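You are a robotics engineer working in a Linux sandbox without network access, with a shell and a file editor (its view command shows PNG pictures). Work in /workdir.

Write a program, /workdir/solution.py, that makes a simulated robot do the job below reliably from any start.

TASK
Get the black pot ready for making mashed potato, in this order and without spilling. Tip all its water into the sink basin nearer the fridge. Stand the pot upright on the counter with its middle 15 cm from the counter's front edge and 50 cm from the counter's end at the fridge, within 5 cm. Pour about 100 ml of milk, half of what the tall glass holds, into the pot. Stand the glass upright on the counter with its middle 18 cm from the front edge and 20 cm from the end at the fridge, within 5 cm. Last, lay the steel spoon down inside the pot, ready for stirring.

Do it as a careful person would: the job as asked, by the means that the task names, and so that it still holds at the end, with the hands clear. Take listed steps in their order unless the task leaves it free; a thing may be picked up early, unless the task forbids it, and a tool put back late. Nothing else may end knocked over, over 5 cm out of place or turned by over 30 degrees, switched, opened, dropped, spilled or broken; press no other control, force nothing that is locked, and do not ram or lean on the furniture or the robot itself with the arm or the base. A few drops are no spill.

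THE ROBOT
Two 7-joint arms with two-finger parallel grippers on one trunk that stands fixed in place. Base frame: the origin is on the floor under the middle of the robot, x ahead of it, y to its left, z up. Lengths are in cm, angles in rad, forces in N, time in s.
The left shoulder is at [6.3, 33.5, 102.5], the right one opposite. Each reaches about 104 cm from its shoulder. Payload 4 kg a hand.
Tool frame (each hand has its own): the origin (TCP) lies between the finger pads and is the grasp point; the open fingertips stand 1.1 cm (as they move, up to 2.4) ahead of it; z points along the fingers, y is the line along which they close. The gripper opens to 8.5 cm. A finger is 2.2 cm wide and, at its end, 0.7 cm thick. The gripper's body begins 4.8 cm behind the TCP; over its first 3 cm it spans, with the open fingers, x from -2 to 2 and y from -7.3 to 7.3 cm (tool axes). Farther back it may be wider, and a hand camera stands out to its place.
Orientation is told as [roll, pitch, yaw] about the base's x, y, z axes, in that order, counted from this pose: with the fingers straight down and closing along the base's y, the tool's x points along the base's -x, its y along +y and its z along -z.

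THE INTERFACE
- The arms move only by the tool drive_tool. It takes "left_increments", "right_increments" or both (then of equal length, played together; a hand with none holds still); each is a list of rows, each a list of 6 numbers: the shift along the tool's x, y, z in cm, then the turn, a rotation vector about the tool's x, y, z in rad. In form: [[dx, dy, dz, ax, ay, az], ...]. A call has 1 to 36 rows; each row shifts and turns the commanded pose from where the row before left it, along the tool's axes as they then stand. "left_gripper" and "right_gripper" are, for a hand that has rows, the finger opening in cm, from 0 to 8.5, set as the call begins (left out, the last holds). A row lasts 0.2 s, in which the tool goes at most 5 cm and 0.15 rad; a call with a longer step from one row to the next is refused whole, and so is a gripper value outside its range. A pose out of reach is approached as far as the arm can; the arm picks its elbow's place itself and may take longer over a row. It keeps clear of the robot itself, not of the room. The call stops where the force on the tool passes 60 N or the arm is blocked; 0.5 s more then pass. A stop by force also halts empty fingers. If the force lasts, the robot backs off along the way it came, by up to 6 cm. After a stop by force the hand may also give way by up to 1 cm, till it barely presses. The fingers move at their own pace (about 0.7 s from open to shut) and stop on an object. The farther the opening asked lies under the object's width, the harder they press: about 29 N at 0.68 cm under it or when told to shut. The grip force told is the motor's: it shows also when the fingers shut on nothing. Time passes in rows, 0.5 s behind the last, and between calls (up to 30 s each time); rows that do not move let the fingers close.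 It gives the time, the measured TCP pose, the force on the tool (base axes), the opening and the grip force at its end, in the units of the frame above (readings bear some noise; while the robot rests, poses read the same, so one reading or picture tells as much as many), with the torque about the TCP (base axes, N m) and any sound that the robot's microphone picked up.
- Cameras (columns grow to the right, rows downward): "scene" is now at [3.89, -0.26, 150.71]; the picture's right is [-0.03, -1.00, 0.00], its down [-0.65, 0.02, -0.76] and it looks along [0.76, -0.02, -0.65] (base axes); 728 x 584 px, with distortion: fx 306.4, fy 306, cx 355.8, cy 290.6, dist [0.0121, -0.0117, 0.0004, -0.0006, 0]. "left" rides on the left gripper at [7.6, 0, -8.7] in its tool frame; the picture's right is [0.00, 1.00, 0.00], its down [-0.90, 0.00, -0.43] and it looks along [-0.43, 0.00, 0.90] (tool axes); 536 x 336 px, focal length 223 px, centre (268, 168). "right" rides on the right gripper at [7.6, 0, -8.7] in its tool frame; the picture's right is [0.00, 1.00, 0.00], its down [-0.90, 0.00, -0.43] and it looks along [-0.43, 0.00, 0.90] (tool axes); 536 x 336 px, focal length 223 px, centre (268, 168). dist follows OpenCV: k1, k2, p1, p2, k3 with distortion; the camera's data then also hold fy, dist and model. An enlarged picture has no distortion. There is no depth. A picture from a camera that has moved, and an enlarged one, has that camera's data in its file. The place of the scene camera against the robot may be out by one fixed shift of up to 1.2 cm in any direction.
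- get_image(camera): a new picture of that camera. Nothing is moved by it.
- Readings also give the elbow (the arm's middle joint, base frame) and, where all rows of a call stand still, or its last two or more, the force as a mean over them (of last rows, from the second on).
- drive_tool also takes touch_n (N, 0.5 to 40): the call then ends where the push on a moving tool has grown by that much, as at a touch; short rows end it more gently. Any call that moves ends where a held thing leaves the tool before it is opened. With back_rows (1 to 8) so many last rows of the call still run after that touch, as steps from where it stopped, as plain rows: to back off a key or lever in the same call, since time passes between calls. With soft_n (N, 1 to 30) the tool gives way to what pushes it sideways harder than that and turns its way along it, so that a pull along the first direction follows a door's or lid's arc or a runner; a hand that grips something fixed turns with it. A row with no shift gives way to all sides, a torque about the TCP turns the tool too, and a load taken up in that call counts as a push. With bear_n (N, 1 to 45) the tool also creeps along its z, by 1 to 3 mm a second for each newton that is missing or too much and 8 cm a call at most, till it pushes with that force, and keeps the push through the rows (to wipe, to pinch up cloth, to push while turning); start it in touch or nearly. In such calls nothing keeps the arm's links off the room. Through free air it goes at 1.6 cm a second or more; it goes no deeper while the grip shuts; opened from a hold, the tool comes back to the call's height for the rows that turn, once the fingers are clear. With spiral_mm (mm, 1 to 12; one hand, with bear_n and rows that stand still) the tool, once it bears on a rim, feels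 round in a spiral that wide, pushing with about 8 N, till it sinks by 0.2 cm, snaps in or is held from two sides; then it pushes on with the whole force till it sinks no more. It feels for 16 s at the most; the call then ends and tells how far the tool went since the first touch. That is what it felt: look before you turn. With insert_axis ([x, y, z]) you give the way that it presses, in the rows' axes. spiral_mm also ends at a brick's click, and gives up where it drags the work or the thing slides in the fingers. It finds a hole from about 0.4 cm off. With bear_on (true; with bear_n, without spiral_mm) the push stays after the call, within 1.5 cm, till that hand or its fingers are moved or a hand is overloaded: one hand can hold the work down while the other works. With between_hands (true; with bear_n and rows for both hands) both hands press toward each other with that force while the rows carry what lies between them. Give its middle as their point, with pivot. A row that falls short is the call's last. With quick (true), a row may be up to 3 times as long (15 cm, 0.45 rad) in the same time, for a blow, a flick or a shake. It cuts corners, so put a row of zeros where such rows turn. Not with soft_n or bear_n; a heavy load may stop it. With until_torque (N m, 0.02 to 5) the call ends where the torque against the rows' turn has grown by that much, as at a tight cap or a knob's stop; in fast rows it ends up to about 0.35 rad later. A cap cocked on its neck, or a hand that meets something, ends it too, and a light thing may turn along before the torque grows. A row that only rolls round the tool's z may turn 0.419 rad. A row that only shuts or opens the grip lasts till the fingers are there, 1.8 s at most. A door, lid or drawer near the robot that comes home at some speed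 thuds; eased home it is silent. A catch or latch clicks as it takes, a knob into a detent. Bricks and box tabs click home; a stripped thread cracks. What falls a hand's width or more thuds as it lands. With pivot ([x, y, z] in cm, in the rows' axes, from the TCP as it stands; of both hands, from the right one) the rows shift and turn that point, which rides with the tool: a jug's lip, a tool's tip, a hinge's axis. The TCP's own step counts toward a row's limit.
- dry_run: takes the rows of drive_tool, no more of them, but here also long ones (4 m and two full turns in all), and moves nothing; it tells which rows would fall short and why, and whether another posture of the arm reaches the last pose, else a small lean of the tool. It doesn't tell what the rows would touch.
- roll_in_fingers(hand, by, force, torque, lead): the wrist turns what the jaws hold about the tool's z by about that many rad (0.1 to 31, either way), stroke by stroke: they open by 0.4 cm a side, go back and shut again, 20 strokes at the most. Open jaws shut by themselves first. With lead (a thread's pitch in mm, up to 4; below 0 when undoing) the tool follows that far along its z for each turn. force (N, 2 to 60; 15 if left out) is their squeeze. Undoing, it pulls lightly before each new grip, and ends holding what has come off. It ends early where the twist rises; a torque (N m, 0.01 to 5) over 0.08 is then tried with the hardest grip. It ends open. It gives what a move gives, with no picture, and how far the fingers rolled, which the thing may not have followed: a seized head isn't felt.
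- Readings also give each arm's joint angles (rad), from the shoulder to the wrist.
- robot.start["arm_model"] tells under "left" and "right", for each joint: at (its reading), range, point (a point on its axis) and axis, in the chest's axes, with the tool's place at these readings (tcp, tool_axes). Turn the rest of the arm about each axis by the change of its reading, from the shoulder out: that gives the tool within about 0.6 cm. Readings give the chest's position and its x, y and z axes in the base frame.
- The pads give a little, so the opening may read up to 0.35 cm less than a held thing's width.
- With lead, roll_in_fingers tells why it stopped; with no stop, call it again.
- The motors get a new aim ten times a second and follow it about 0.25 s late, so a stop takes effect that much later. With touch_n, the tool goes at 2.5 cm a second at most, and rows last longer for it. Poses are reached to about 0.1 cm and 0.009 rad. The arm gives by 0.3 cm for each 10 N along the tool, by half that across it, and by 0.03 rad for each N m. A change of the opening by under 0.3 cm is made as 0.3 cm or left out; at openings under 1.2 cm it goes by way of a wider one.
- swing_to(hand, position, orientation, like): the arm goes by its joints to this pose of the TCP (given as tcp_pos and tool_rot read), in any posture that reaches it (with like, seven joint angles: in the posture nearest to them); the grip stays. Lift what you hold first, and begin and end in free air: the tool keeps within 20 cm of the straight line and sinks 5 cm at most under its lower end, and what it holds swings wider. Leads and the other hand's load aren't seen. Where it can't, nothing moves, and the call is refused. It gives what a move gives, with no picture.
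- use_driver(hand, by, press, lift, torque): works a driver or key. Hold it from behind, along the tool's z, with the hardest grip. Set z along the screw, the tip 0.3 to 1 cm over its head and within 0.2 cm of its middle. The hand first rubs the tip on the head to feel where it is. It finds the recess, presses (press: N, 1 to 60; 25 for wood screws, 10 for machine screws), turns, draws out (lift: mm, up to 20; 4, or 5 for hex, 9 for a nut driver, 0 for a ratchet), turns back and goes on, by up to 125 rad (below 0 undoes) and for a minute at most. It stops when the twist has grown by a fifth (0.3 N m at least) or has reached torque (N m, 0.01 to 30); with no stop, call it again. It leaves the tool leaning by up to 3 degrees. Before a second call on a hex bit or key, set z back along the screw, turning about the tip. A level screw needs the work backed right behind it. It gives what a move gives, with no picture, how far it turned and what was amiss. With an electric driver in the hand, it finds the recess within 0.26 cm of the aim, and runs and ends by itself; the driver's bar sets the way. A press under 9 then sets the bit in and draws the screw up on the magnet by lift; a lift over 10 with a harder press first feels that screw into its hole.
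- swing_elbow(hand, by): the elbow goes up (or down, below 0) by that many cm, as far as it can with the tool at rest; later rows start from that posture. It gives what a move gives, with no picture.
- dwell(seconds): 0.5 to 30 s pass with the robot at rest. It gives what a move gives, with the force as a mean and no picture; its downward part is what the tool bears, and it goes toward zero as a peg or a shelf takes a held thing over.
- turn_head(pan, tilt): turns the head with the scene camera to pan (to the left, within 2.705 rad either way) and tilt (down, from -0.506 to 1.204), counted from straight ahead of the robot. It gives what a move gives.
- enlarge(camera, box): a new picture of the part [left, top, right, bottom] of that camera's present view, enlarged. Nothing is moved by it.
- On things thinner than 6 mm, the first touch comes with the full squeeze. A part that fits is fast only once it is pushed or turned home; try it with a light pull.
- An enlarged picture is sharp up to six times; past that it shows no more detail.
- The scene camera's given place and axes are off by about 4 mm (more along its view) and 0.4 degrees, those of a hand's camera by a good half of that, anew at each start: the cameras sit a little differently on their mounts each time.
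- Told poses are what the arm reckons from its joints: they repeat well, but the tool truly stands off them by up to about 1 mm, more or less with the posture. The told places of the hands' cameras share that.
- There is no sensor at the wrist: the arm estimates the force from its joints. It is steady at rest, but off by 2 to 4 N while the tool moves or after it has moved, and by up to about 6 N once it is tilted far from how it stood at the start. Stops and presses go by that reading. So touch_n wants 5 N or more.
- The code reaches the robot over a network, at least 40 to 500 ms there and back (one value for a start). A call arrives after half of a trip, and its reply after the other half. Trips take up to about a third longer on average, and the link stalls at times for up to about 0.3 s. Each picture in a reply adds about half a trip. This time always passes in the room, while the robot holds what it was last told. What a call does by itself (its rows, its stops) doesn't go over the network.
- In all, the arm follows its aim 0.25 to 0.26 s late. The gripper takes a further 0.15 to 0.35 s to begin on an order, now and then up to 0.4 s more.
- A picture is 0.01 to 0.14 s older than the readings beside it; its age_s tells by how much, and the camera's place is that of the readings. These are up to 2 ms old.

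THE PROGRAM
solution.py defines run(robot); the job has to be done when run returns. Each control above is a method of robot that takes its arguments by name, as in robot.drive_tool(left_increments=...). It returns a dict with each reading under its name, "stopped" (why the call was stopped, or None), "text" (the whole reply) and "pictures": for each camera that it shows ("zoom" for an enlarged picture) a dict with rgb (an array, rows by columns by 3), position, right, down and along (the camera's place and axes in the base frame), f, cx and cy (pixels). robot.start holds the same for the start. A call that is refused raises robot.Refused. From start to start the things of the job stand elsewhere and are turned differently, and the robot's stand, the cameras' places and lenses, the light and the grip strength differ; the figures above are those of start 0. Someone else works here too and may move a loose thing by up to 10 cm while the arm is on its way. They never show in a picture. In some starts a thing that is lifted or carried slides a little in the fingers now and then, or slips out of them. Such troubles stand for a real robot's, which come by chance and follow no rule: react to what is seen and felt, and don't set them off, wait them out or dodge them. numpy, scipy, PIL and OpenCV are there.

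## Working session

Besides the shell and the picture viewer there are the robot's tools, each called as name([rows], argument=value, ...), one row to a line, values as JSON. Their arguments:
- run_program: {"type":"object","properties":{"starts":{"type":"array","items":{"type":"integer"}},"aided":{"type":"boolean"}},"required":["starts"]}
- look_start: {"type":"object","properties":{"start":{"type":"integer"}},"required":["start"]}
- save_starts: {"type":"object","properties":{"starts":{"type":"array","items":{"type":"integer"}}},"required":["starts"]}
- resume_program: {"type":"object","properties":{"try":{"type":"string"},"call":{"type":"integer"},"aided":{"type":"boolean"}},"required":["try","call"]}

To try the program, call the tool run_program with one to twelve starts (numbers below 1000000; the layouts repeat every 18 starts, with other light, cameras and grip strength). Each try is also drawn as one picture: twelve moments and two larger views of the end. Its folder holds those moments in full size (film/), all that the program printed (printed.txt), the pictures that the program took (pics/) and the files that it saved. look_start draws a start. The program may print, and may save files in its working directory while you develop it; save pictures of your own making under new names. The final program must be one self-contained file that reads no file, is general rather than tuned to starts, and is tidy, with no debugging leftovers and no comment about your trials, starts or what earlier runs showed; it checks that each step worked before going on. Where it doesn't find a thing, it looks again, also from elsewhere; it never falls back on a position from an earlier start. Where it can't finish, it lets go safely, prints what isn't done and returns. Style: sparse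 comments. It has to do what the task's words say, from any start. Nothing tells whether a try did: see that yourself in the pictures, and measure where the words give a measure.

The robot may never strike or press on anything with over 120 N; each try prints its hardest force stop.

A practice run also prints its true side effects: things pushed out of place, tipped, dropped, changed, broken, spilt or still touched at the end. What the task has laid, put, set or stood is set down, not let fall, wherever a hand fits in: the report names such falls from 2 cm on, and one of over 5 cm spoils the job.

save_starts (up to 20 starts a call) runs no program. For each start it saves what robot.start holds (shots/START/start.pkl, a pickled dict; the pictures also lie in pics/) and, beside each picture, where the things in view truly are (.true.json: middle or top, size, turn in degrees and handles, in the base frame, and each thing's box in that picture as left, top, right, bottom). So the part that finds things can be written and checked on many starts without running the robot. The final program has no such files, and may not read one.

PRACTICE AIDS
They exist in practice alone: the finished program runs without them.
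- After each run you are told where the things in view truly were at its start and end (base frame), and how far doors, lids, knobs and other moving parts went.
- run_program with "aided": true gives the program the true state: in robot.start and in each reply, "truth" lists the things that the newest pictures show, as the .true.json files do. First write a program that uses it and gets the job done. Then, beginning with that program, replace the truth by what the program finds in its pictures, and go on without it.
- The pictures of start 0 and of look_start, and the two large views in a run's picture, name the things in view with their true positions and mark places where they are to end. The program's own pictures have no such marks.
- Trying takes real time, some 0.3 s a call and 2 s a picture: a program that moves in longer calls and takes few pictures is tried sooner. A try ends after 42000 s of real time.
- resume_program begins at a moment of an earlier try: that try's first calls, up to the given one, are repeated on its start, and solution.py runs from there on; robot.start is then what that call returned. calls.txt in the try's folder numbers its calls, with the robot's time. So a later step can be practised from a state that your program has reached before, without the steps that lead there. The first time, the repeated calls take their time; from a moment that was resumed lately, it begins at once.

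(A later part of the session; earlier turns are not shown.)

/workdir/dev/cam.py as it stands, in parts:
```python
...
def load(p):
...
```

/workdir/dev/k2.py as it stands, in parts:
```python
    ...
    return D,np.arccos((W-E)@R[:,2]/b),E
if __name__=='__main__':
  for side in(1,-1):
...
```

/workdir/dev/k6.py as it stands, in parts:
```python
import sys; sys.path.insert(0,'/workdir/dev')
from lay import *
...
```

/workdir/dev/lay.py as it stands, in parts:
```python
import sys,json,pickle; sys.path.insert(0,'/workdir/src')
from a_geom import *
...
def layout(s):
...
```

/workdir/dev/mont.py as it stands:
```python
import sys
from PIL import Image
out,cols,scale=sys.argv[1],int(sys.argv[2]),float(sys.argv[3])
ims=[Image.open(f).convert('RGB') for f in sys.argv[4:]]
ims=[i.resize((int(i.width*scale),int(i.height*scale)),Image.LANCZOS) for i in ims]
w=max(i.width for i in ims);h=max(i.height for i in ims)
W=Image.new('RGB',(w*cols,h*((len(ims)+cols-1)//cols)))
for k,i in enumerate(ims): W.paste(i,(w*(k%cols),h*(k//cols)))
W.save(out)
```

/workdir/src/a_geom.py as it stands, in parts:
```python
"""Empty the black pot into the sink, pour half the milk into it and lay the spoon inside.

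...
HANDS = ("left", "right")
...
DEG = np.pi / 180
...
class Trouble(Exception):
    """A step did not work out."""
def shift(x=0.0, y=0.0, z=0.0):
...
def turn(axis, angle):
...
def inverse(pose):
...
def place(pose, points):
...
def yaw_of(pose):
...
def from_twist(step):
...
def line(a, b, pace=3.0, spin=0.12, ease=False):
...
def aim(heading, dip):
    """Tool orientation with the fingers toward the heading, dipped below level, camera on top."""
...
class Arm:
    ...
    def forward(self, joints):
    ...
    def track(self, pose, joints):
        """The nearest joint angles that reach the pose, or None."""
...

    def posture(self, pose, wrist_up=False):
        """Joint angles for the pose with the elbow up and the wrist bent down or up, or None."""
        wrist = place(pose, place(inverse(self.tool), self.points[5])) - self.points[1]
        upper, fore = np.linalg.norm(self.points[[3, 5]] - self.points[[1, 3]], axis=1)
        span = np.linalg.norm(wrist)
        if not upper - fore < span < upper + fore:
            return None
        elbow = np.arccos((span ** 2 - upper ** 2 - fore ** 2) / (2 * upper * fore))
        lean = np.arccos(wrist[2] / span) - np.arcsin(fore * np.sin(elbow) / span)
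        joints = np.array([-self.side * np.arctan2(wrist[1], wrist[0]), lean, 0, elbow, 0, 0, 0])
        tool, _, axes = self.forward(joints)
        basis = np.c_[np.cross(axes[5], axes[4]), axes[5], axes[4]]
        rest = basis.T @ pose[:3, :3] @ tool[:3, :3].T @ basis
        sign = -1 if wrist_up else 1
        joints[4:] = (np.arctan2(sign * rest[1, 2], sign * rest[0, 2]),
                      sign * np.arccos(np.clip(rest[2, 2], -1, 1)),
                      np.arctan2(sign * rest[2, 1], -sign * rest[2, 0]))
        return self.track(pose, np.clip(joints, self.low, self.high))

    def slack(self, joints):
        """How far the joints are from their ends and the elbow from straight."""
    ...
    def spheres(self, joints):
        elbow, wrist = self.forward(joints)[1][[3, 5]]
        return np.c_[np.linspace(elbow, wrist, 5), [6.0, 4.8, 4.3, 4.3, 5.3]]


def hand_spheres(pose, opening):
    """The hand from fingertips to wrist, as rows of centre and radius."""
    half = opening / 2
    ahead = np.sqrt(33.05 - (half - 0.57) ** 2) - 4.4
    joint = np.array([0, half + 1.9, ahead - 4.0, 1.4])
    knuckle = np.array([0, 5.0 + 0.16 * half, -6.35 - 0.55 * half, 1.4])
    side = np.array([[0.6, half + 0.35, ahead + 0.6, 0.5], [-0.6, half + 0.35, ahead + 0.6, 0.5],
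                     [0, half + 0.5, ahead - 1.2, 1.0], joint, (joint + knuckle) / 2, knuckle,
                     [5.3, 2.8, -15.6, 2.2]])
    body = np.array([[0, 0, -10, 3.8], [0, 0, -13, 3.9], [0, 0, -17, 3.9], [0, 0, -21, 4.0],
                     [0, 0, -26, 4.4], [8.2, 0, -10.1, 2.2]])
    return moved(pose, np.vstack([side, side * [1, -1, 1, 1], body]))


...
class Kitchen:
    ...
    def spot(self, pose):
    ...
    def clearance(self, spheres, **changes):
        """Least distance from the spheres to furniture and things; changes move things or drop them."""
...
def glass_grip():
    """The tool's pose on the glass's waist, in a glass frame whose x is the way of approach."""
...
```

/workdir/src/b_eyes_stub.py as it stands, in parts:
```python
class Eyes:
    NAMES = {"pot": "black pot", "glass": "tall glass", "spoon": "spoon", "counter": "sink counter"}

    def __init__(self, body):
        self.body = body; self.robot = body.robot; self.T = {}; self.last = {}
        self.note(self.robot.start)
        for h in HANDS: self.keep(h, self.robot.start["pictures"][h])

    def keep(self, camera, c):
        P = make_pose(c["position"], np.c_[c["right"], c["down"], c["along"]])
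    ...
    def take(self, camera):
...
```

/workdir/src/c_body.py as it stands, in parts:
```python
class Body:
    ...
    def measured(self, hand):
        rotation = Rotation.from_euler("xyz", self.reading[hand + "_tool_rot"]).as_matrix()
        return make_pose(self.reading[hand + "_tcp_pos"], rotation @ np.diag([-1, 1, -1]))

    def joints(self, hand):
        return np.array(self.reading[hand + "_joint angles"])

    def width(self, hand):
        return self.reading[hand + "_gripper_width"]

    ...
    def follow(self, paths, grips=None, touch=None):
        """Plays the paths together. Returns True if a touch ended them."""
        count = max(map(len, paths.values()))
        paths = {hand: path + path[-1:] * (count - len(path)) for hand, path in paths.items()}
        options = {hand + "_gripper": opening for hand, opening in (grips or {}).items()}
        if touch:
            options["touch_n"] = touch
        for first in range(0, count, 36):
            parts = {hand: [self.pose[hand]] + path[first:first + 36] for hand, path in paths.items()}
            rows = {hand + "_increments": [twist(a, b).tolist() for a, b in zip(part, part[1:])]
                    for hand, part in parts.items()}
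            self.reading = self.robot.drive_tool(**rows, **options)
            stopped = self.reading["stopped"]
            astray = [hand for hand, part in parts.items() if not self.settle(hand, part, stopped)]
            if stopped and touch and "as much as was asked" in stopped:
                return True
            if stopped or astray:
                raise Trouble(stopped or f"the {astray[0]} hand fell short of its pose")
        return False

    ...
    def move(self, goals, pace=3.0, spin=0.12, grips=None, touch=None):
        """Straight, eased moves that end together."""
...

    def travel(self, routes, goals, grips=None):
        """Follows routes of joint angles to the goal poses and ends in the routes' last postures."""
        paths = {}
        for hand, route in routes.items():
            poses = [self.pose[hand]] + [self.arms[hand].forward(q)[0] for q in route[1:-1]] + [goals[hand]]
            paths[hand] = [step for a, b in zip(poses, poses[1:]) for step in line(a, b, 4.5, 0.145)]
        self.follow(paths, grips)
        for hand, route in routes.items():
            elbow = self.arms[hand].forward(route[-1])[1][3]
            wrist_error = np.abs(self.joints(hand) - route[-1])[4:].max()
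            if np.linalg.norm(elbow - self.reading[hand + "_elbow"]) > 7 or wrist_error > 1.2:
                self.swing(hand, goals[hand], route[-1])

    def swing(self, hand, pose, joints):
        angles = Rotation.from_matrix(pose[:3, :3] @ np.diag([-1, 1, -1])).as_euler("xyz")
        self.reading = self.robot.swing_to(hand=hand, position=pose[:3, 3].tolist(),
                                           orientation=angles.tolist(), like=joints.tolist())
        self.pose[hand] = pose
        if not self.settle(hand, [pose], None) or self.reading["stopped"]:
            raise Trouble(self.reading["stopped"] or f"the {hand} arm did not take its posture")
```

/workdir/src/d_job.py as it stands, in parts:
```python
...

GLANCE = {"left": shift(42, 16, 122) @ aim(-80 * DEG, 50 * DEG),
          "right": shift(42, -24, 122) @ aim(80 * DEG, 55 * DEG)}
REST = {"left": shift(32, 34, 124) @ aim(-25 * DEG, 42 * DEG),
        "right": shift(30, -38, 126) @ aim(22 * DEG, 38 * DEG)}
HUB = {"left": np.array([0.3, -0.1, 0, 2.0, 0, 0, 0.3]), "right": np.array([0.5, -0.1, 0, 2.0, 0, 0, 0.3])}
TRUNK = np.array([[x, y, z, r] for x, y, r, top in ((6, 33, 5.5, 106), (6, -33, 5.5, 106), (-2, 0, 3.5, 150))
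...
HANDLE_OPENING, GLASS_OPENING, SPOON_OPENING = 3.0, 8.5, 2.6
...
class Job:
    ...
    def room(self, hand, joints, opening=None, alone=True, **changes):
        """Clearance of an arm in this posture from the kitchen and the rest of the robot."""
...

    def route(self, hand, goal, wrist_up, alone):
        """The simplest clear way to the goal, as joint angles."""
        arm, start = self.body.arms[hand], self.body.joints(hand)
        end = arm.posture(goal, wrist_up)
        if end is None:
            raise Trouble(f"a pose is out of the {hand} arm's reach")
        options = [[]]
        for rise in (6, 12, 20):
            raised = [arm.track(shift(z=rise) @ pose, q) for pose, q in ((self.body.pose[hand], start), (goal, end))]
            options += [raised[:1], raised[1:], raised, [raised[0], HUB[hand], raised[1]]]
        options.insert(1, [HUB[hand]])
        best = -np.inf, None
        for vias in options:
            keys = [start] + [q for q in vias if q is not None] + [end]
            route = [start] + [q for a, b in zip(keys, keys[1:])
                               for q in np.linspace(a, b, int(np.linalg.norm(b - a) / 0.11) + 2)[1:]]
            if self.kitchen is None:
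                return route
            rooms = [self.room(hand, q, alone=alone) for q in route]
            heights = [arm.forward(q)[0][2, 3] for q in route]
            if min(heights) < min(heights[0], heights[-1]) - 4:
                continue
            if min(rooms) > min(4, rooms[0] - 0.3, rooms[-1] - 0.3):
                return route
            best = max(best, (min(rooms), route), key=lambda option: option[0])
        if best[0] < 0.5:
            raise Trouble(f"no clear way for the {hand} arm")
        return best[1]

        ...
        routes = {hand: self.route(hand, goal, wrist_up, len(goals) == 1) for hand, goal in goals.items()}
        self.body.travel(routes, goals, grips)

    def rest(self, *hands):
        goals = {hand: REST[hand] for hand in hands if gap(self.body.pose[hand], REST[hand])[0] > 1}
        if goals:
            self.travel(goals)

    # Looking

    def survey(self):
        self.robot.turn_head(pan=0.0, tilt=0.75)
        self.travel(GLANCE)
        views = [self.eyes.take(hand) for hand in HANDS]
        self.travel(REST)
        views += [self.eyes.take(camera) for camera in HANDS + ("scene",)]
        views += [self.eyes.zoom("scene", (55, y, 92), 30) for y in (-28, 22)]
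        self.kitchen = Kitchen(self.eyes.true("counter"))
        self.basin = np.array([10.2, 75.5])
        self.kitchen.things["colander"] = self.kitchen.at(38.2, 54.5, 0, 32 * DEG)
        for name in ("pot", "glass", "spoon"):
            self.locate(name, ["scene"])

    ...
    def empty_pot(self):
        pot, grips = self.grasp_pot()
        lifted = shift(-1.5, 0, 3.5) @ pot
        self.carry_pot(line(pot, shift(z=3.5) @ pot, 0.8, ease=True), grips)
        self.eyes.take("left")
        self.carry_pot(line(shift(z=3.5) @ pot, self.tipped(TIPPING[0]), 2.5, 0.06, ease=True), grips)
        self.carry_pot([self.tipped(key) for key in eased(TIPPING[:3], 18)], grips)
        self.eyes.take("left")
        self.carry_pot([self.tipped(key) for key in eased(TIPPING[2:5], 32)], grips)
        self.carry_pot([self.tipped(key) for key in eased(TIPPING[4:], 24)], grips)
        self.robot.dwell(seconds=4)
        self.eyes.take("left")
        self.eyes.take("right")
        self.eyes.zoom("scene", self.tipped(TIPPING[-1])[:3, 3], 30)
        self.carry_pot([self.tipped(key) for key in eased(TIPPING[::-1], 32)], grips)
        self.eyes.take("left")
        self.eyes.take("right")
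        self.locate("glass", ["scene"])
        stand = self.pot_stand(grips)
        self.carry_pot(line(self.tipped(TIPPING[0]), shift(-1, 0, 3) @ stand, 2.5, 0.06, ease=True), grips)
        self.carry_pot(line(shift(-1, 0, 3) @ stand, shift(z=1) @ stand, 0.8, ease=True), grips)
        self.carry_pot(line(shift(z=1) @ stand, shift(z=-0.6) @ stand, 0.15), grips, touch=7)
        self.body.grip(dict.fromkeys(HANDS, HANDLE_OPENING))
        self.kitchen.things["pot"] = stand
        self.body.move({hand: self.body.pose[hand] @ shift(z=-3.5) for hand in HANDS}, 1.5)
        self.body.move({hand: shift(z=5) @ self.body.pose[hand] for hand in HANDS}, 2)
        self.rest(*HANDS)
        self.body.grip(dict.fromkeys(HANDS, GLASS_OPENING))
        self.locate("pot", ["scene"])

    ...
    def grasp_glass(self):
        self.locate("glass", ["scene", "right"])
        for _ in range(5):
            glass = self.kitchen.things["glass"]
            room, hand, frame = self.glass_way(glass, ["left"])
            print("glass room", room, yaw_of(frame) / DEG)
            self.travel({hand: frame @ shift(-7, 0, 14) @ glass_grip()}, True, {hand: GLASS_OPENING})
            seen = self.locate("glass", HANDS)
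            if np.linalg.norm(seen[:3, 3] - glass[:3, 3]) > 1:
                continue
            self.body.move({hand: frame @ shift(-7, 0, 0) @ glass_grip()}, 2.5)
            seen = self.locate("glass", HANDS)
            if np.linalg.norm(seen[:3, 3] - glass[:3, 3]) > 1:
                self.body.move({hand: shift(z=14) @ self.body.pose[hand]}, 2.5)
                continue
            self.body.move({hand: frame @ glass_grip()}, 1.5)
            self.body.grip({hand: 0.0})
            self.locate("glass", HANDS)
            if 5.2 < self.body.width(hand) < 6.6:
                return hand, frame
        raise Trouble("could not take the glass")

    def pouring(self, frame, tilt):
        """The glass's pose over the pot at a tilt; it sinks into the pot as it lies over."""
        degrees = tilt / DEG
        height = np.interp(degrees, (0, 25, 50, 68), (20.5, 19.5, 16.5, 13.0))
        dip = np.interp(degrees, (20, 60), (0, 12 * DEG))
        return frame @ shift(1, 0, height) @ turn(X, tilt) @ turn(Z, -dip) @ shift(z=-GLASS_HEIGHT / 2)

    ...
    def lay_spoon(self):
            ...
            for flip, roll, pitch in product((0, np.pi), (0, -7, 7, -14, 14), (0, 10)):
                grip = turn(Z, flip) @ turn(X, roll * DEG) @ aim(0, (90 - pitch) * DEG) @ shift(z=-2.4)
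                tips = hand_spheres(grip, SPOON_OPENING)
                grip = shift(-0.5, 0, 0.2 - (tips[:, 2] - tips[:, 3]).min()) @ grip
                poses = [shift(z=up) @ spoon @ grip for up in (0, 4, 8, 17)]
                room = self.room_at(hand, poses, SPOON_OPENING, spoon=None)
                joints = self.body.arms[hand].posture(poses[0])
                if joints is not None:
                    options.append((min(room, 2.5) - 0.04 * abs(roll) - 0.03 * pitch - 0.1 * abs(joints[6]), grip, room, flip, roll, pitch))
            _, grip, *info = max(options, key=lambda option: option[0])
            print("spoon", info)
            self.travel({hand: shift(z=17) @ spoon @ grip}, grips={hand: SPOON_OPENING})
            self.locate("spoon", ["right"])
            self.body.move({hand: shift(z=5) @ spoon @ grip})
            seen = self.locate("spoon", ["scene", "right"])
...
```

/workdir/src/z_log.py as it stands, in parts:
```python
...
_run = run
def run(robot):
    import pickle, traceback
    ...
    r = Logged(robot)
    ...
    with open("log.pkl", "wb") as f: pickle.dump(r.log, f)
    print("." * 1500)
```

```bash
cd /workdir/src; python - <<'E'
import re
s=open('d_job.py').read()
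s=s.replace('''REST = {"left": shift(32, 34, 124) @ aim(-25 * DEG, 42 * DEG),
        "right": shift(30, -38, 126) @ aim(22 * DEG, 38 * DEG)}
''','''REST = {"left": np.array([-0.06, -0.46, 0.52, 1.89, -0.71, 1.37, 1.31]),
        "right": np.array([-0.28, -0.58, 0.45, 1.87, -0.56, 1.36, 1.1])}
''')
a=s.index('    def route('); b=s.index('    # Looking')
s=s[:a]+'''    def route(self, hand, goal, end, alone):
        """The simplest clear way to the goal that ends near the given posture, as tool poses."""
        arm, here, start = self.body.arms[hand], self.body.pose[hand], self.body.joints(hand)
        if end is None:
            raise Trouble(f"a pose is out of the {hand} arm's reach")
        options = [[], [HUB[hand]]]
        for rise in (6, 12, 20):
            raised = [arm.track(shift(z=rise) @ pose, joints) for pose, joints in ((here, start), (goal, end))]
            options += [raised[:1], raised[1:], raised, [raised[0], HUB[hand], raised[1]]]
        best = -np.inf, None
        for vias in options:
            keys = [start] + [joints for joints in vias if joints is not None] + [end]
            poses = [arm.forward(joints)[0] for a, b in zip(keys, keys[1:])
                     for joints in np.linspace(a, b, int(np.linalg.norm(b - a) / 0.11) + 2)[1:]]
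            poses = [here] + poses[:-1] + [goal]
            path = [step for a, b in zip(poses, poses[1:]) for step in line(a, b, 4.5, 0.145)]
            postures = arm.postures(path, start)
            if postures is None or np.abs(postures[-1] - end).max() > 1.3:
                continue
            if min(pose[2, 3] for pose in path) < min(here[2, 3], goal[2, 3]) - 4:
                continue
            if self.kitchen is None:
                return path
            rooms = [self.room(hand, joints, alone=alone) for joints in postures]
            if min(rooms) > min(4, rooms[0] - 0.3, max(rooms[-1] - 0.3, 0.5)):
                return path
            best = max(best, (min(rooms), path), key=lambda option: option[0])
        if best[0] < 0.5:
            raise Trouble(f"no clear way for the {hand} arm")
        return best[1]

    def travel(self, goals, wrist_up=False, grips=None):
        self.body.follow({hand: self.route(hand, goal, self.body.arms[hand].posture(goal, wrist_up), len(goals) == 1)
                          for hand, goal in goals.items()}, grips)

    def rest(self, *hands):
        goals = {hand: self.body.arms[hand].forward(REST[hand])[0] for hand in hands}
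        paths = {hand: self.route(hand, goal, REST[hand], len(hands) == 1) for hand, goal in goals.items()}
        self.body.follow(paths)
        for hand in hands:
            if np.abs(self.body.joints(hand) - REST[hand]).max() > 0.25:
                self.body.swing(hand, goals[hand], REST[hand])

'''+s[b:]
s=s.replace('''        self.travel(GLANCE)
''','''        self.body.move(GLANCE)
''').replace('self.travel(REST)','self.rest(*HANDS)')
s=s.replace('return frame @ shift(1, 0, height) @ turn(X, tilt)','return frame @ shift(1, 1.5 * np.sin(tilt), height) @ turn(X, tilt)')
open('d_job.py','w').write(s)
s=open('c_body.py').read()
a=s.index('    def travel('); b=s.index('    def swing(')
open('c_body.py','w').write(s[:a]+s[b:])
s=open('a_geom.py').read()
s=s.replace('''    def posture(self, pose, wrist_up=False):''','''    def postures(self, path, joints):
        """The joint angles that the arm passes through along tool poses, or None."""
        passed = [joints]
        for pose in path:
            passed.append(self.track(pose, passed[-1]))
            if passed[-1] is None:
                return None
        return passed

    def posture(self, pose, wrist_up=False):''')
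open('a_geom.py','w').write(s)
s=open('z_log.py').read()
s=s.replace('print("." * 1500)','print(" " * 1500 + "end")')
open('z_log.py','w').write(s)
E
cat a_geom.py b_eyes_stub.py c_body.py d_job.py z_log.py > ../solution.py
cat > ../dev/fake.py <<'E'
"""Kinematic stand-in for the robot, with truth only."""
import sys,pickle,io,contextlib; sys.path.insert(0,'/workdir/dev'); sys.path.insert(0,'/workdir')
import lay
import solution as S
from solution import *
class Fake:
    class Refused(Exception): pass
    def __init__(s,n):
        s.start=pickle.load(open(f'/workdir/shots/{n}/start.pkl','rb')); s.K,s.A=lay.layout(n); s.T=lay.truth(n)
        s.q={h:s.A[h].home.copy() for h in HANDS}; s.cmd={h:s.A[h].forward(s.q[h])[0] for h in HANDS}; s.w=dict.fromkeys(HANDS,8.5); s.held={}; s.t=0; s.worst=[]; s.n=0
        s.start['truth']=s.truth()
    def truth(s):
        out=[s.T['sink counter']]
        for n,m in(('pot','black pot'),('glass','tall glass'),('spoon','spoon')):
            P=s.K.things[n]; out.append(dict(name=m,centre=P[:3,3].tolist(),yaw=yaw_of(P)/DEG-(180 if n=='pot' else 0),foot_top_z=[P[2,3],0]))
        return out
    def reply(s,stop=None,cam=None):
        d={'t':s.t,'stopped':stop,'text':'','truth':s.truth()}; s.n+=1
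        for h in HANDS:
            P,pts,_=s.A[h].forward(s.q[h]); d[h+'_tcp_pos']=P[:3,3]; d[h+'_tool_rot']=Rotation.from_matrix(P[:3,:3]@np.diag([-1,1,-1])).as_euler('xyz'); d[h+'_joint angles']=s.q[h]; d[h+'_gripper_width']=s.w[h]; d[h+'_elbow']=pts[3]
        if cam: d['pictures']={cam:s.start['pictures'][cam]}
        return d
    def get_image(s,camera): return s.reply(cam=camera)
    def enlarge(s,**k): return s.reply()
    def turn_head(s,**k): return s.reply()
    def dwell(s,**k): return s.reply()
    def swing_to(s,hand,position,orientation,like):
        print('   swing',hand,s.q[hand]-like); s.q[hand]=np.array(like); s.cmd[hand]=s.A[hand].forward(s.q[hand])[0]; return s.reply()
    def drive_tool(s,**k):
        for h in HANDS:
            g=k.get(h+'_gripper')
            if g is not None:
                s.held.pop(h,None); s.w[h]=g
                if g==0:
                    p=s.cmd[h][:3,3]; T=s.K.things
                    n='pot' if abs(p[2]-100.3)<1 else 'glass' if abs(s.cmd[h][2,2])<.5 else 'spoon'
                    s.held[h]=(n,inverse(s.cmd[h])@T[n]); s.w[h]=dict(pot=1.46,glass=6.1,spoon=.6)[n]
            for r in k.get(h+'_increments',[]):
                r=np.array(r); assert np.linalg.norm(r[:3])<=5 and np.linalg.norm(r[3:])<=.15,(s.n,r)
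                s.cmd[h]=s.cmd[h]@from_twist(r); q=s.A[h].track(s.cmd[h],s.q[h])
                if q is None: print('   UNREACHED',s.n,h); continue
                s.q[h]=q
                if h in s.held: s.K.things[s.held[h][0]]=s.cmd[h]@s.held[h][1]
                s.worst.append((s.K.clearance(s.A[h].spheres(q)),s.n,h,s.A[h].slack(q)))
        return s.reply()
if __name__=='__main__':
  for n in map(int,sys.argv[1:]):
    print('== layout',n); f=Fake(n)
    try: S._run(f)
    except Trouble as e: print('TROUBLE',f.n,e)
    print('   forearm',min(f.worst),'slack',min(f.worst,key=lambda w:w[3]))
E
cd ..; (time python dev/fake.py 0 1 2 3 4 5 6 7 8 > /tmp/f1.txt 2>&1) 2>&1 | grep real & python dev/fake.py 9 10 11 12 13 14 15 16 17 > /tmp/f2.txt 2>&1; wait; cat /tmp/f1.txt /tmp/f2.txt | sed 's/np.float64//g; s/\(\.[0-9][0-9]\)[0-9]*/\1/g' | tr '\n' '|' | sed 's/== /\n/g'
```

```text
real	0m29.263s

layout 0|pot room 2.51|stand 2.20 [14. 50.] -24.0|   swing left [-0.5  0.1 -0.2 -0.  -0.1  0.2  0.2]|   swing right [ 0.4 -0.1  0.  -0.   0.3 -0.2 -0.4]|glass room 2.60 16.0|TROUBLE 48 no clear way for the left arm|   forearm ((2.14), 40, 'left', (0.39)) slack ((23.17), 1, 'right', (0.15))|
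layout 1|pot room 4.89|stand 2.95 [14. 50.] 12.0|glass room 2.95 -36.0|tilt 70.54|tilt 74.95|stand room 4.19 -20.0|   swing left [ 0.4 -0.1  0.1  0.   0.2 -0.2 -0.3]|spoon [(3.38), 3.14, 0, 0]|touch at -0.79|touch at -1.0|   forearm ((2.44), 96, 'right', (0.52)) slack ((26.09), 1, 'left', (0.14))|
layout 2|pot room 4.90|stand 2.45 [14.  51.5] -12.0|   swing left [-0.4  0.1 -0.2 -0.  -0.1  0.2  0.2]|glass room 2.95 4.0|TROUBLE 47 no clear way for the left arm|   forearm ((3.02), 13, 'right', (0.35)) slack ((30.68), 1, 'left', (0.15))|
layout 3|pot room 1.91|stand 1.15 [14. 50.] -24.0|   swing left [-0.4  0.1 -0.2 -0.  -0.1  0.2  0.2]|glass room 1.15 24.0|TROUBLE 47 no clear way for the left arm|   forearm ((-1.15), 4, 'right', (0.52)) slack ((20.73), 1, 'left', (0.15))|
layout 4|pot room 4.91|stand 2.92 [14. 50.] 12.0|glass room 2.92 -12.0|TROUBLE 46 no clear way for the left arm|   forearm ((1.81), 4, 'right', (0.54)) slack ((21.95), 1, 'right', (0.07))|
layout 5|   swing right [ 0.3 -0.1  0.   0.   0.2 -0.1 -0.3]|pot room 4.90|stand 3.0 [14. 50.] 12.0|glass room 3.94 -36.0|tilt 70.54|tilt 74.95|stand room 4.19 -20.0|   swing left [ 0.3 -0.1  0.1  0.   0.2 -0.2 -0.2]|spoon [(2.84), 3.14, -14, 0]|touch at -0.79|touch at -1.0|   forearm ((-1.16), 4, 'right', (0.55)) slack ((17.91), 1, 'right', (0.12))|
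layout 6|pot room 4.89|stand 3.0 [14. 50.] -6.0|   swing left [-0.3  0.1 -0.2 -0.  -0.1  0.1  0.1]|glass room 7.59 -12.0|tilt 70.54|tilt 74.95|stand room 4.51 -8.0|   swing left [-0.6  0.1 -0.3 -0.  -0.2  0.3  0.2]|spoon [(3.50), 0, 0, 0]|touch at -0.79|touch at -1.0|   forearm ((2.98), 13, 'right', (0.35)) slack ((27.87), 1, 'right', (0.05))|
layout 7|pot room 4.91|stand 3.0 [14. 50.] 12.0|glass room 3.80 -44.0|tilt 70.54|tilt 74.95|stand room 3.00 -24.0|   swing left [ 0.4 -0.1  0.1  0.   0.2 -0.2 -0.3]|spoon [(1.22), 3.14, 0, 0]|touch at -0.79|touch at -1.0|   forearm ((2.13), 96, 'right', (0.39)) slack ((20.80), 1, 'left', (0.12))|
layout 8|pot room 4.89|stand 0.70 [14. 53.] 18.0|glass room 1.57 -36.0|tilt 70.54|tilt 74.95|stand room 5.05 -32.0|   swing left [ 0.3 -0.1  0.1  0.   0.2 -0.2 -0.2]|spoon [(2.71), 0, 0, 0]|touch at -0.79|touch at -1.0|   forearm ((1.39), 4, 'right', (0.56)) slack ((19.54), 1, 'right', (0.14))|
layout 9|pot room 4.89|stand 3.0 [14. 50.] -6.0|   swing left [-0.3  0.1 -0.1 -0.  -0.1  0.1  0.1]|glass room 3.13 4.0|TROUBLE 47 no clear way for the left arm|   forearm ((2.97), 13, 'right', (0.45)) slack ((26.04), 1, 'left', (0.15))|
layout 10|pot room 4.90|stand 3.0 [14. 50.] 12.0|glass room 5.09 -32.0|tilt 70.54|tilt 74.95|stand room 5.56 -12.0|   swing left [ 0.3 -0.1  0.1  0.   0.2 -0.1 -0.2]|spoon [(3.27), 0, -7, 0]|touch at -0.80|touch at -0.99|   forearm ((2.98), 13, 'right', (0.35)) slack ((30.83), 1, 'left', (0.13))|
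layout 11|pot room 4.89|stand 2.55 [14.  51.5] 6.0|glass room 3.36 -40.0|tilt 70.54|tilt 74.95|stand room 4.67 -20.0|   swing left [ 0.5 -0.2  0.1  0.   0.3 -0.2 -0.4]|spoon [(3.53), 3.14, 0, 0]|touch at -0.79|touch at -0.99|   forearm ((2.98), 13, 'right', (0.47)) slack ((4.30), 102, 'right', (0.13))|
layout 12|pot room 2.92|stand 2.25 [14. 50.] -18.0|   swing left [-0.4  0.1 -0.2 -0.  -0.1  0.2  0.2]|glass room 2.52 12.0|TROUBLE 47 no clear way for the left arm|   forearm ((3.01), 13, 'right', (0.47)) slack ((24.00), 1, 'right', (0.05))|
layout 13|pot room 2.86|stand 2.55 [14.  51.5] -12.0|   swing left [-0.4  0.1 -0.2 -0.  -0.1  0.2  0.2]|glass room 3.45 16.0|TROUBLE 47 no clear way for the left arm|   forearm ((2.99), 13, 'right', (0.55)) slack ((21.07), 1, 'left', (0.15))|
layout 14|TROUBLE 4 no clear way for the right arm|   forearm ((9.71), 1, 'right', (0.38)) slack ((26.19), 1, 'left', (0.13))|
layout 15|pot room 2.11|stand 0.77 [14. 53.] 24.0|   swing right [-1.   0.2 -0.4 -0.  -0.3  0.4  0.5]|glass room 1.77 -24.0|tilt 70.54|tilt 74.95|stand room 6.01 -32.0|   swing left [ 0.3 -0.1  0.1  0.   0.2 -0.1 -0.2]|spoon [(2.02), 0, 7, 0]|touch at -0.79|touch at -1.0|   swing right [-0.3  0.1 -0.1 -0.  -0.1  0.1  0.2]|   forearm ((-1.94), 104, 'right', (0.87)) slack ((14.80), 74, 'left', (0.04))|
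layout 16|pot room 4.90|stand 3.0 [14. 50.] -6.0|   swing left [-0.3  0.1 -0.1 -0.  -0.1  0.1  0.1]|glass room 3.67 8.0|TROUBLE 47 no clear way for the left arm|   forearm ((3.01), 13, 'right', (0.47)) slack ((25.26), 1, 'left', (0.15))|
layout 17|pot room 4.90|stand 3.0 [14. 50.] 0.0|glass room 5.16 -48.0|tilt 70.54|tilt 74.95|stand room 3.59 -16.0|   swing left [ 0.6 -0.2  0.1  0.   0.4 -0.2 -0.4]|spoon [(3.14), 3.14, -14, 0]|touch at -0.80|touch at -1.0|   forearm ((3.01), 13, 'right', (0.47)) slack ((13.34), 108, 'right', (0.13))|
```

```bash
cd /workdir; python - <<'E'
import pickle,json,glob
seen={}
L=pickle.load(open('runs/006_start1/log.pkl','rb'))
for n,k,d in L:
    for t in d.get('truth') or []: seen[t['name']]=t
for k,t in seen.items():
    print(k if not any(w in k for w in('fr','cab','door')) else t)
import sys; sys.path.insert(0,'dev')
from lay import *
for s in range(18):
    T=truth(s); K,A=layout(s)
    print(s,K.counter[:2,3],'glass',K.spot(K.things['glass']),'spoon',K.spot(K.things['spoon']),round(yaw_of(K.things['spoon'])/DEG),[ (k,t) for k,t in T.items() if 'fre' in k or 'fridge d' in k])
E
```

```text
black pot
far sink bowl
sink counter
tall glass
{'name': 'counter beside the fridge', 'top': [57.0, -31.0, 91.5], 'size': [34.0, 38.0], 'yaw': 180.0}
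spoon
dishwasher program dial
colander
dressing bottle
pink dishcloth
lid
paper towel roll
parsley jar
dishwasher power button
dishwasher start button
tap spout
tap lever
soap dispenser
milk jug
salt canister
0 [ 37.1 -53. ] glass [21.9 26.7] spoon [18.6  6. ] -168 []
1 [ 37.1 -53. ] glass [ 6.1 28.2] spoon [17.5  5.6] -151 []
2 [ 42.1 -53. ] glass [29.  25.8] spoon [9.5 5. ] 159 []
3 [ 32.1 -48. ] glass [22.4 28.3] spoon [21.7  5.7] -162 []
4 [ 32.1 -53. ] glass [35.2 21.3] spoon [23.7  7.9] -10 []
5 [ 37.1 -53. ] glass [ 8.  24.8] spoon [13.4  3.5] -179 []
6 [ 42.1 -53. ] glass [25.6 15.9] spoon [ 5.3 13.8] 71 []
7 [ 32.1 -53. ] glass [ 9.4 22.1] spoon [23.1  8.9] -162 []
8 [ 32.1 -53. ] glass [ 9.7 29.7] spoon [11.5  9.7] 4 []
9 [ 37.1 -53. ] glass [31.1 24.3] spoon [19.6  6. ] 177 []
10 [ 42.1 -53. ] glass [ 8.9 22.9] spoon [15.8  5.2] 13 []
11 [ 37.1 -53. ] glass [ 4.8 29.7] spoon [20.1  5.8] -36 []
12 [ 37.1 -53. ] glass [25.2 26. ] spoon [ 8.5 10.3] 93 []
13 [ 32.1 -53. ] glass [26.8 27.3] spoon [8.2 5.5] 146 []
14 [ 37.1 -53. ] glass [13.4 26.8] spoon [29.9 18.7] 86 []
15 [ 32.1 -48. ] glass [15.  28.9] spoon [18.3  8. ] -7 []
16 [ 37.1 -53. ] glass [28.  23.9] spoon [15.9  2.5] 7 []
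17 [ 37.1 -53. ] glass [ 4.6 22.4] spoon [9.  3.8] 158 []
```

```bash
cd /workdir; python - <<'E'
import sys; sys.path.insert(0,'dev')
from lay import *
K,A=layout(1)
q=np.array([-1.45, 0.12, -1.0, 1.18, -0.22, 1.47, 1.07])
s=A['right'].spheres(q); print(np.c_[place(inverse(K.counter),s[:,:3]),s[:,3]])
print(place(inverse(K.counter),A['right'].forward(q)[1]))
E
ls runs/005_start0/pics | head -40; python - <<'E'
from PIL import Image
import numpy as np
ims=[]
for f in ['runs/006_start1/film/'+x for x in sorted(__import__('os').listdir('/workdir/runs/006_start1/film'))]: print(f)
E
```

```text
[[-31.4  15.4  52.8   6. ]
 [-24.7  12.1  55.3   4.8]
 [-18.1   8.7  57.8   4.3]
 [-11.4   5.4  60.4   4.3]
 [ -4.7   2.   62.9   5.3]]
[[-31.1  20.   -1.9]
 [-31.6  19.9  11. ]
 [-31.9  17.3  31.9]
 [-31.4  15.4  52.8]
 [-13.6   6.7  59.5]
 [ -4.7   2.   62.9]
 [  3.6   3.7  48.5]]
000_left.json
000_left.png
000_right.json
000_right.png
000_scene.json
000_scene.png
005_left.json
005_left.png
006_right.json
006_right.png
008_left.json
008_left.png
009_right.json
009_right.png
010_scene.json
010_scene.png
011_zoom.json
011_zoom.png
012_zoom.json
012_zoom.png
013_zoom.json
013_zoom.png
014_zoom.json
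014_zoom.png
017_left.json
017_left.png
018_right.json
018_right.png
020_left.json
020_left.png
026_right.json
026_right.png
032_right.json
032_right.png
033_zoom.json
033_zoom.png
041_left.json
041_left.png
042_zoom.json
042_zoom.png
runs/006_start1/film/00_0s.png
runs/006_start1/film/01_10s.png
runs/006_start1/film/02_28s.png
runs/006_start1/film/03_45s.png
runs/006_start1/film/04_73s.png
runs/006_start1/film/05_87s.png
runs/006_start1/film/06_110s.png
runs/006_start1/film/07_135s.png
runs/006_start1/film/08_164s.png
runs/006_start1/film/09_187s.png
runs/006_start1/film/10_230s.png
runs/006_start1/film/11_252s.png
```

```bash
cd /workdir; python dev/mont.py /tmp/a.png 2 1.3 runs/005_start0/pics/018_right.png runs/005_start0/pics/026_right.png runs/005_start0/pics/020_left.png runs/005_start0/pics/041_left.png; python - <<'E'
from PIL import Image
import numpy as np
a=np.array(Image.open('/tmp/a.png'))/255.
Image.fromarray((a**0.5*255).astype('uint8')).save('/tmp/a.png')
E
```

```text
(no output)
```

View /tmp/a.png

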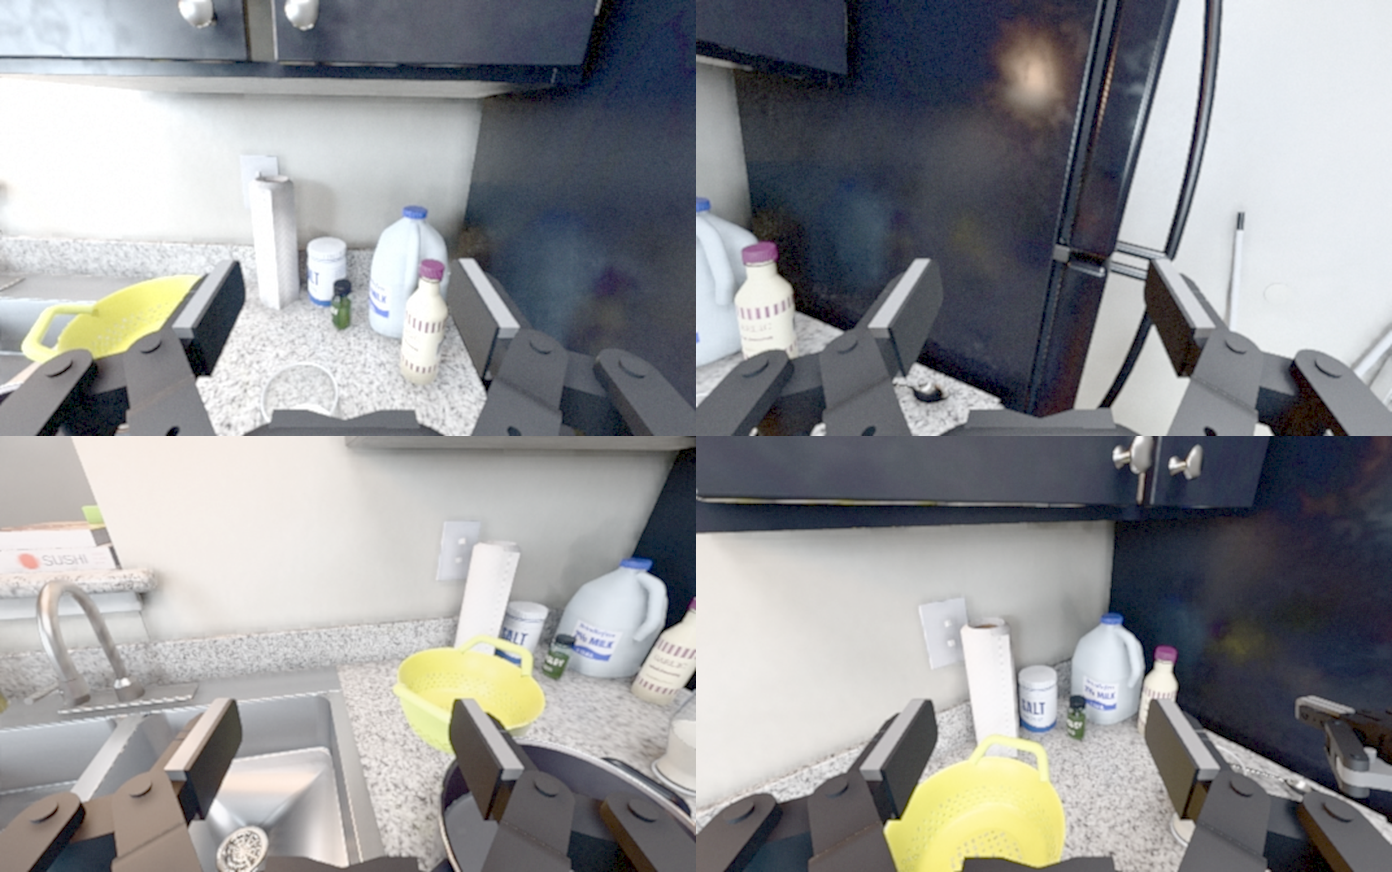

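```bash
cd /workdir; cat > dev/k7.py <<'E'
import sys; sys.path.insert(0,'/workdir/dev')
from lay import *
np.set_printoptions(precision=2,suppress=True,linewidth=220)
K,A=layout(1); a=A['left']
R=np.array([-0.06, -0.46, 0.52, 1.89, -0.71, 1.37, 1.31])
for p,hd in(((46,14,126),0),((44,8,126),-15),((48,16,124),-10),((44,4,124),-15)):
    q=a.posture(shift(*p)@aim(hd*DEG,10*DEG),True)
    P=np.array([a.forward(x)[0][:3,3] for x in np.linspace(R,q,21)])
    u=P[-1]-P[0]; t=np.clip((P-P[0])@u/(u@u),0,1); d=np.linalg.norm(P-P[0]-t[:,None]*u,axis=1)
    print(p,hd,q,'dev',d.max(),'zmin',P[:,2].min(),P[::5].tolist().__repr__()[:0],P[10])
E
python dev/k7.py
```

```text
(46, 14, 126) 0 [ 1.12 -0.18  0.01  2.16 -1.55 -1.08  1.2 ] dev 9.708479297631149 zmin 125.67614062097556  [ 52.27  18.06 132.05]
(44, 8, 126) -15 [ 1.13 -0.24  0.02  2.2  -1.45 -0.84  1.2 ] dev 9.373030744007606 zmin 125.67614062097556  [ 49.44  15.56 130.67]
(48, 16, 124) -10 [ 0.8  -0.28  0.02  2.3  -1.23 -0.64  1.05] dev 4.817592330481052 zmin 123.98678696677435  [ 48.93  20.91 126.73]
(44, 4, 124) -15 [ 1.2  -0.12  0.01  2.18 -1.41 -0.92  1.08] dev 11.00180046971315 zmin 123.99303028528306  [ 50.99  14.03 128.68]
```

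```bash
cd /workdir/src; python - <<'E'
s=open('d_job.py').read()
a=s.index('GLANCE = {'); b=s.index('REST = {')
s=s[:a]+s[b:]
a=s.index('HUB = {'); b=s.index('TRUNK = ')
s=s[:a]+'WRIST_UP = np.array([1.12, -0.18, 0.0, 2.16, -1.55, -1.08, 1.2])\n'+s[b:]
s=s.replace("options = [[], [HUB[hand]]]","options = [[]]").replace("options += [raised[:1], raised[1:], raised, [raised[0], HUB[hand], raised[1]]]","options += [raised[:1], raised[1:], raised]")
s=s.replace("for rise in (6, 12, 20):\n            raised = [arm.track(shift(z=rise) @ pose","for aside, rise in product((0, 10), (6, 12, 20)):\n            raised = [arm.track(shift(0, aside, rise) @ pose")
a=s.index('    def travel('); b=s.index('    # Looking')
s=s[:a]+'''    def travel(self, goals, grips=None):
        ends = {hand: self.body.arms[hand].posture(goal, self.body.wrist_up(hand)) for hand, goal in goals.items()}
        self.body.follow({hand: self.route(hand, goals[hand], ends[hand], len(goals) == 1) for hand in goals}, grips)

    def assume(self, postures):
        goals = {hand: self.body.arms[hand].forward(joints)[0] for hand, joints in postures.items()}
        self.body.follow({hand: self.route(hand, goals[hand], postures[hand], len(goals) == 1) for hand in goals})

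    def rest(self, *hands):
        self.assume({hand: WRIST_UP if self.body.wrist_up(hand) else REST[hand] for hand in hands})
        for hand in hands:
            if np.abs(self.body.joints(hand) - REST[hand]).max() > 0.35:
                self.body.swing(hand, REST[hand])

'''+s[b:]
s=s.replace('''        self.body.move(GLANCE)
        views = [self.eyes.take(hand) for hand in HANDS]
''','''        views = []
''')
s=s.replace("self.travel({hand: frame @ shift(-7, 0, 14) @ glass_grip()}, True, {hand: GLASS_OPENING})","if not self.body.wrist_up(hand):\n                self.body.swing(hand, WRIST_UP)\n            self.travel({hand: frame @ shift(-7, 0, 14) @ glass_grip()}, {hand: GLASS_OPENING})")
s=s.replace("min(room, 2.5) - 0.04 * abs(roll)","min(room, 3) - 0.04 * abs(roll)")
open('d_job.py','w').write(s)
s=open('c_body.py').read()
s=s.replace('''    def swing(self, hand, pose, joints):
''','''    def swing(self, hand, joints):
        pose = self.arms[hand].forward(joints)[0]
''').replace('''    def width(self''','''    def wrist_up(self, hand):
        return self.joints(hand)[5] < 0

    def width(self''')
open('c_body.py','w').write(s)
s=open('a_geom.py').read()
s=s.replace("[6.0, 4.8, 4.3, 4.3, 5.3]","[6.0, 4.8, 4.3, 4.5, 6.3]").replace("[0, 0, -26, 4.4]","[0, 0, -26, 4.8]")
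open('a_geom.py','w').write(s)
E
cat > ../dev/fk.sh <<'E'
cd /workdir/src; cat a_geom.py b_eyes_stub.py c_body.py d_job.py z_log.py > ../solution.py; cd ..
python dev/fake.py 0 1 2 3 4 5 6 7 8 > /tmp/f1.txt 2>&1 & python dev/fake.py 9 10 11 12 13 14 15 16 17 > /tmp/f2.txt 2>&1; wait; cat /tmp/f1.txt /tmp/f2.txt | grep -v "^tilt\|^touch" | sed 's/np.float64//g; s/\(\.[0-9][0-9]\)[0-9]*/\1/g; s/  */ /g' | tr '\n' '|' | sed 's/== /\n/g'
E
sed -i "s/print('   swing',hand,s.q\[hand\]-like)/print(' sw',hand[0],np.abs(s.q[hand]-like).max())/" ../dev/fake.py; bash ../dev/fk.sh
```

```text
layout 0|pot room 2.51|stand 1.91 [14. 50.] -24.0| sw l 0.46| sw r 0.41|glass room 2.60 16.0| sw l 2.45|TROUBLE 46 no clear way for the left arm| forearm ((1.14), 37, 'left', (0.39)) slack ((26.88), 1, 'left', (0.19))|
layout 1|pot room 3.89|stand 2.88 [14. 50.] 12.0|glass room 2.88 -36.0| sw l 2.47|stand room 4.19 -20.0| sw l 2.45|spoon [(3.02), 3.14, 0, 0]| forearm ((1.99), 10, 'right', (0.46)) slack ((25.33), 1, 'left', (0.17))|
layout 2|pot room 3.90|stand 2.45 [14. 51.5] -12.0| sw l 0.40|glass room 2.95 4.0| sw l 2.45|stand room 5.26 -16.0| sw l 2.46|spoon [(3.16), 3.14, -7, 0]| forearm ((2.02), 10, 'right', (0.35)) slack ((12.32), 107, 'right', (0.13))|
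layout 3|pot room 1.91|stand 0.34 [14. 53.] -18.0| sw l 0.42| sw r 0.51|glass room 1.24 4.0| sw l 2.45|stand room 4.12 -28.0| sw l 2.45|spoon [(2.52), 3.14, 0, 0]| forearm ((2.39), 96, 'right', (0.47)) slack ((13.86), 72, 'left', (0.06))|
layout 4|pot room 3.91|stand 2.92 [14. 50.] 12.0|glass room 2.92 -12.0| sw l 2.48|stand room 3.01 -24.0| sw l 2.46|spoon [(2.03), 0, 0, 10]| forearm ((1.98), 10, 'right', (0.54)) slack ((21.70), 1, 'right', (0.10))|
layout 5| sw r 0.38|pot room 3.90|stand 3.0 [14. 50.] 12.0|glass room 3.94 -36.0| sw l 2.50|stand room 4.19 -20.0| sw l 2.45|spoon [(2.84), 3.14, -14, 0]| forearm ((2.00), 11, 'right', (0.47)) slack ((12.30), 107, 'right', (0.14))|
layout 6|pot room 3.89|stand 3.0 [14. 50.] -6.0| sw l 0.35|glass room 7.59 -12.0| sw l 2.45|stand room 4.39 -12.0| sw l 2.46|spoon [(3.50), 0, 0, 0]| forearm ((1.98), 10, 'right', (0.35)) slack ((27.73), 1, 'right', (0.08))|
layout 7|pot room 3.91|stand 3.0 [14. 50.] 12.0|glass room 3.80 -44.0| sw l 2.46|stand room 3.00 -24.0| sw l 2.45|spoon [(1.14), 3.14, 0, 0]| forearm ((1.13), 94, 'right', (0.39)) slack ((19.60), 1, 'left', (0.15))|
layout 8|pot room 3.89|stand 0.41 [14. 53.] 18.0|glass room 1.31 -36.0| sw l 2.47|stand room 5.05 -32.0| sw l 2.45|spoon [(3.03), 3.14, 0, 0]| UNREACHED 107 right| UNREACHED 107 right| UNREACHED 107 right| UNREACHED 107 right| UNREACHED 107 right| UNREACHED 107 right| UNREACHED 107 right| UNREACHED 107 right| UNREACHED 107 right| UNREACHED 107 right| UNREACHED 107 right| UNREACHED 107 right| UNREACHED 107 right| UNREACHED 107 right| UNREACHED 107 right| UNREACHED 107 right| UNREACHED 107 right|TROUBLE 108 the right hand fell short of its pose| forearm ((0.88), 37, 'right', (0.47)) slack ((12.57), 107, 'right', (0.06))|
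layout 9|pot room 3.89|stand 3.0 [14. 50.] -6.0|glass room 3.13 4.0| sw l 2.59|stand room 2.90 -20.0| sw l 2.46|spoon [(2.87), 3.14, 0, 0]| forearm ((1.97), 10, 'right', (0.46)) slack ((13.39), 54, 'left', (0.16))|
layout 10|pot room 3.90|stand 3.0 [14. 50.] 12.0|glass room 5.09 -32.0| sw l 2.47|stand room 5.09 -16.0| sw l 2.45|spoon [(3.27), 0, -7, 0]| forearm ((1.98), 10, 'right', (0.35)) slack ((12.20), 106, 'right', (0.14))|
layout 11|pot room 3.89|stand 2.55 [14. 51.5] 6.0|glass room 3.05 -40.0| sw l 2.53|stand room 4.67 -20.0| sw l 2.45|spoon [(3.27), 3.14, 0, 0]| forearm ((1.98), 10, 'right', (0.46)) slack ((26.27), 1, 'left', (0.18))|
layout 12|pot room 2.92|stand 2.25 [14. 50.] -18.0| sw l 0.41|glass room 2.52 12.0| sw l 2.45|TROUBLE 45 no clear way for the left arm| forearm ((2.01), 10, 'right', (0.47)) slack ((24.05), 1, 'right', (0.08))|
layout 13|pot room 2.86|stand 2.43 [14. 51.5] -12.0| sw l 0.38|glass room 2.88 16.0| sw l 2.45|TROUBLE 45 no clear way for the left arm| forearm ((1.99), 10, 'right', (0.55)) slack ((20.97), 1, 'left', (0.17))|
layout 14| sw r 0.50|pot room 3.90|stand 1.31 [14. 53.] 18.0|glass room 3.56 -24.0| sw l 2.44|stand room 5.85 -28.0| sw l 2.45|spoon [(-0.75), 0, -7, 10]|TROUBLE 95 no clear way for the right arm| forearm ((0.90), 38, 'right', (0.40)) slack ((25.15), 1, 'left', (0.16))|
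layout 15|pot room 2.11|stand 0.64 [14. 50.] 24.0| sw r 0.38|glass room 0.67 -16.0| sw l 2.41|stand room 4.72 -28.0| sw l 2.44|spoon [(1.90), 0, 7, 10]| forearm ((-1.67), 37, 'right', (0.47)) slack ((13.86), 71, 'left', (0.14))|
layout 16|pot room 3.90|stand 3.0 [14. 50.] -6.0|glass room 3.67 8.0| sw l 2.58|TROUBLE 44 no clear way for the left arm| forearm ((2.01), 10, 'right', (0.47)) slack ((26.52), 1, 'left', (0.18))|
layout 17|pot room 3.90|stand 3.0 [14. 50.] 0.0|glass room 5.16 -48.0| sw l 2.55|stand room 2.88 -20.0| sw l 2.46|spoon [(3.14), 3.14, -14, 0]| forearm ((2.01), 10, 'right', (0.47)) slack ((12.34), 106, 'right', (0.13))|
```

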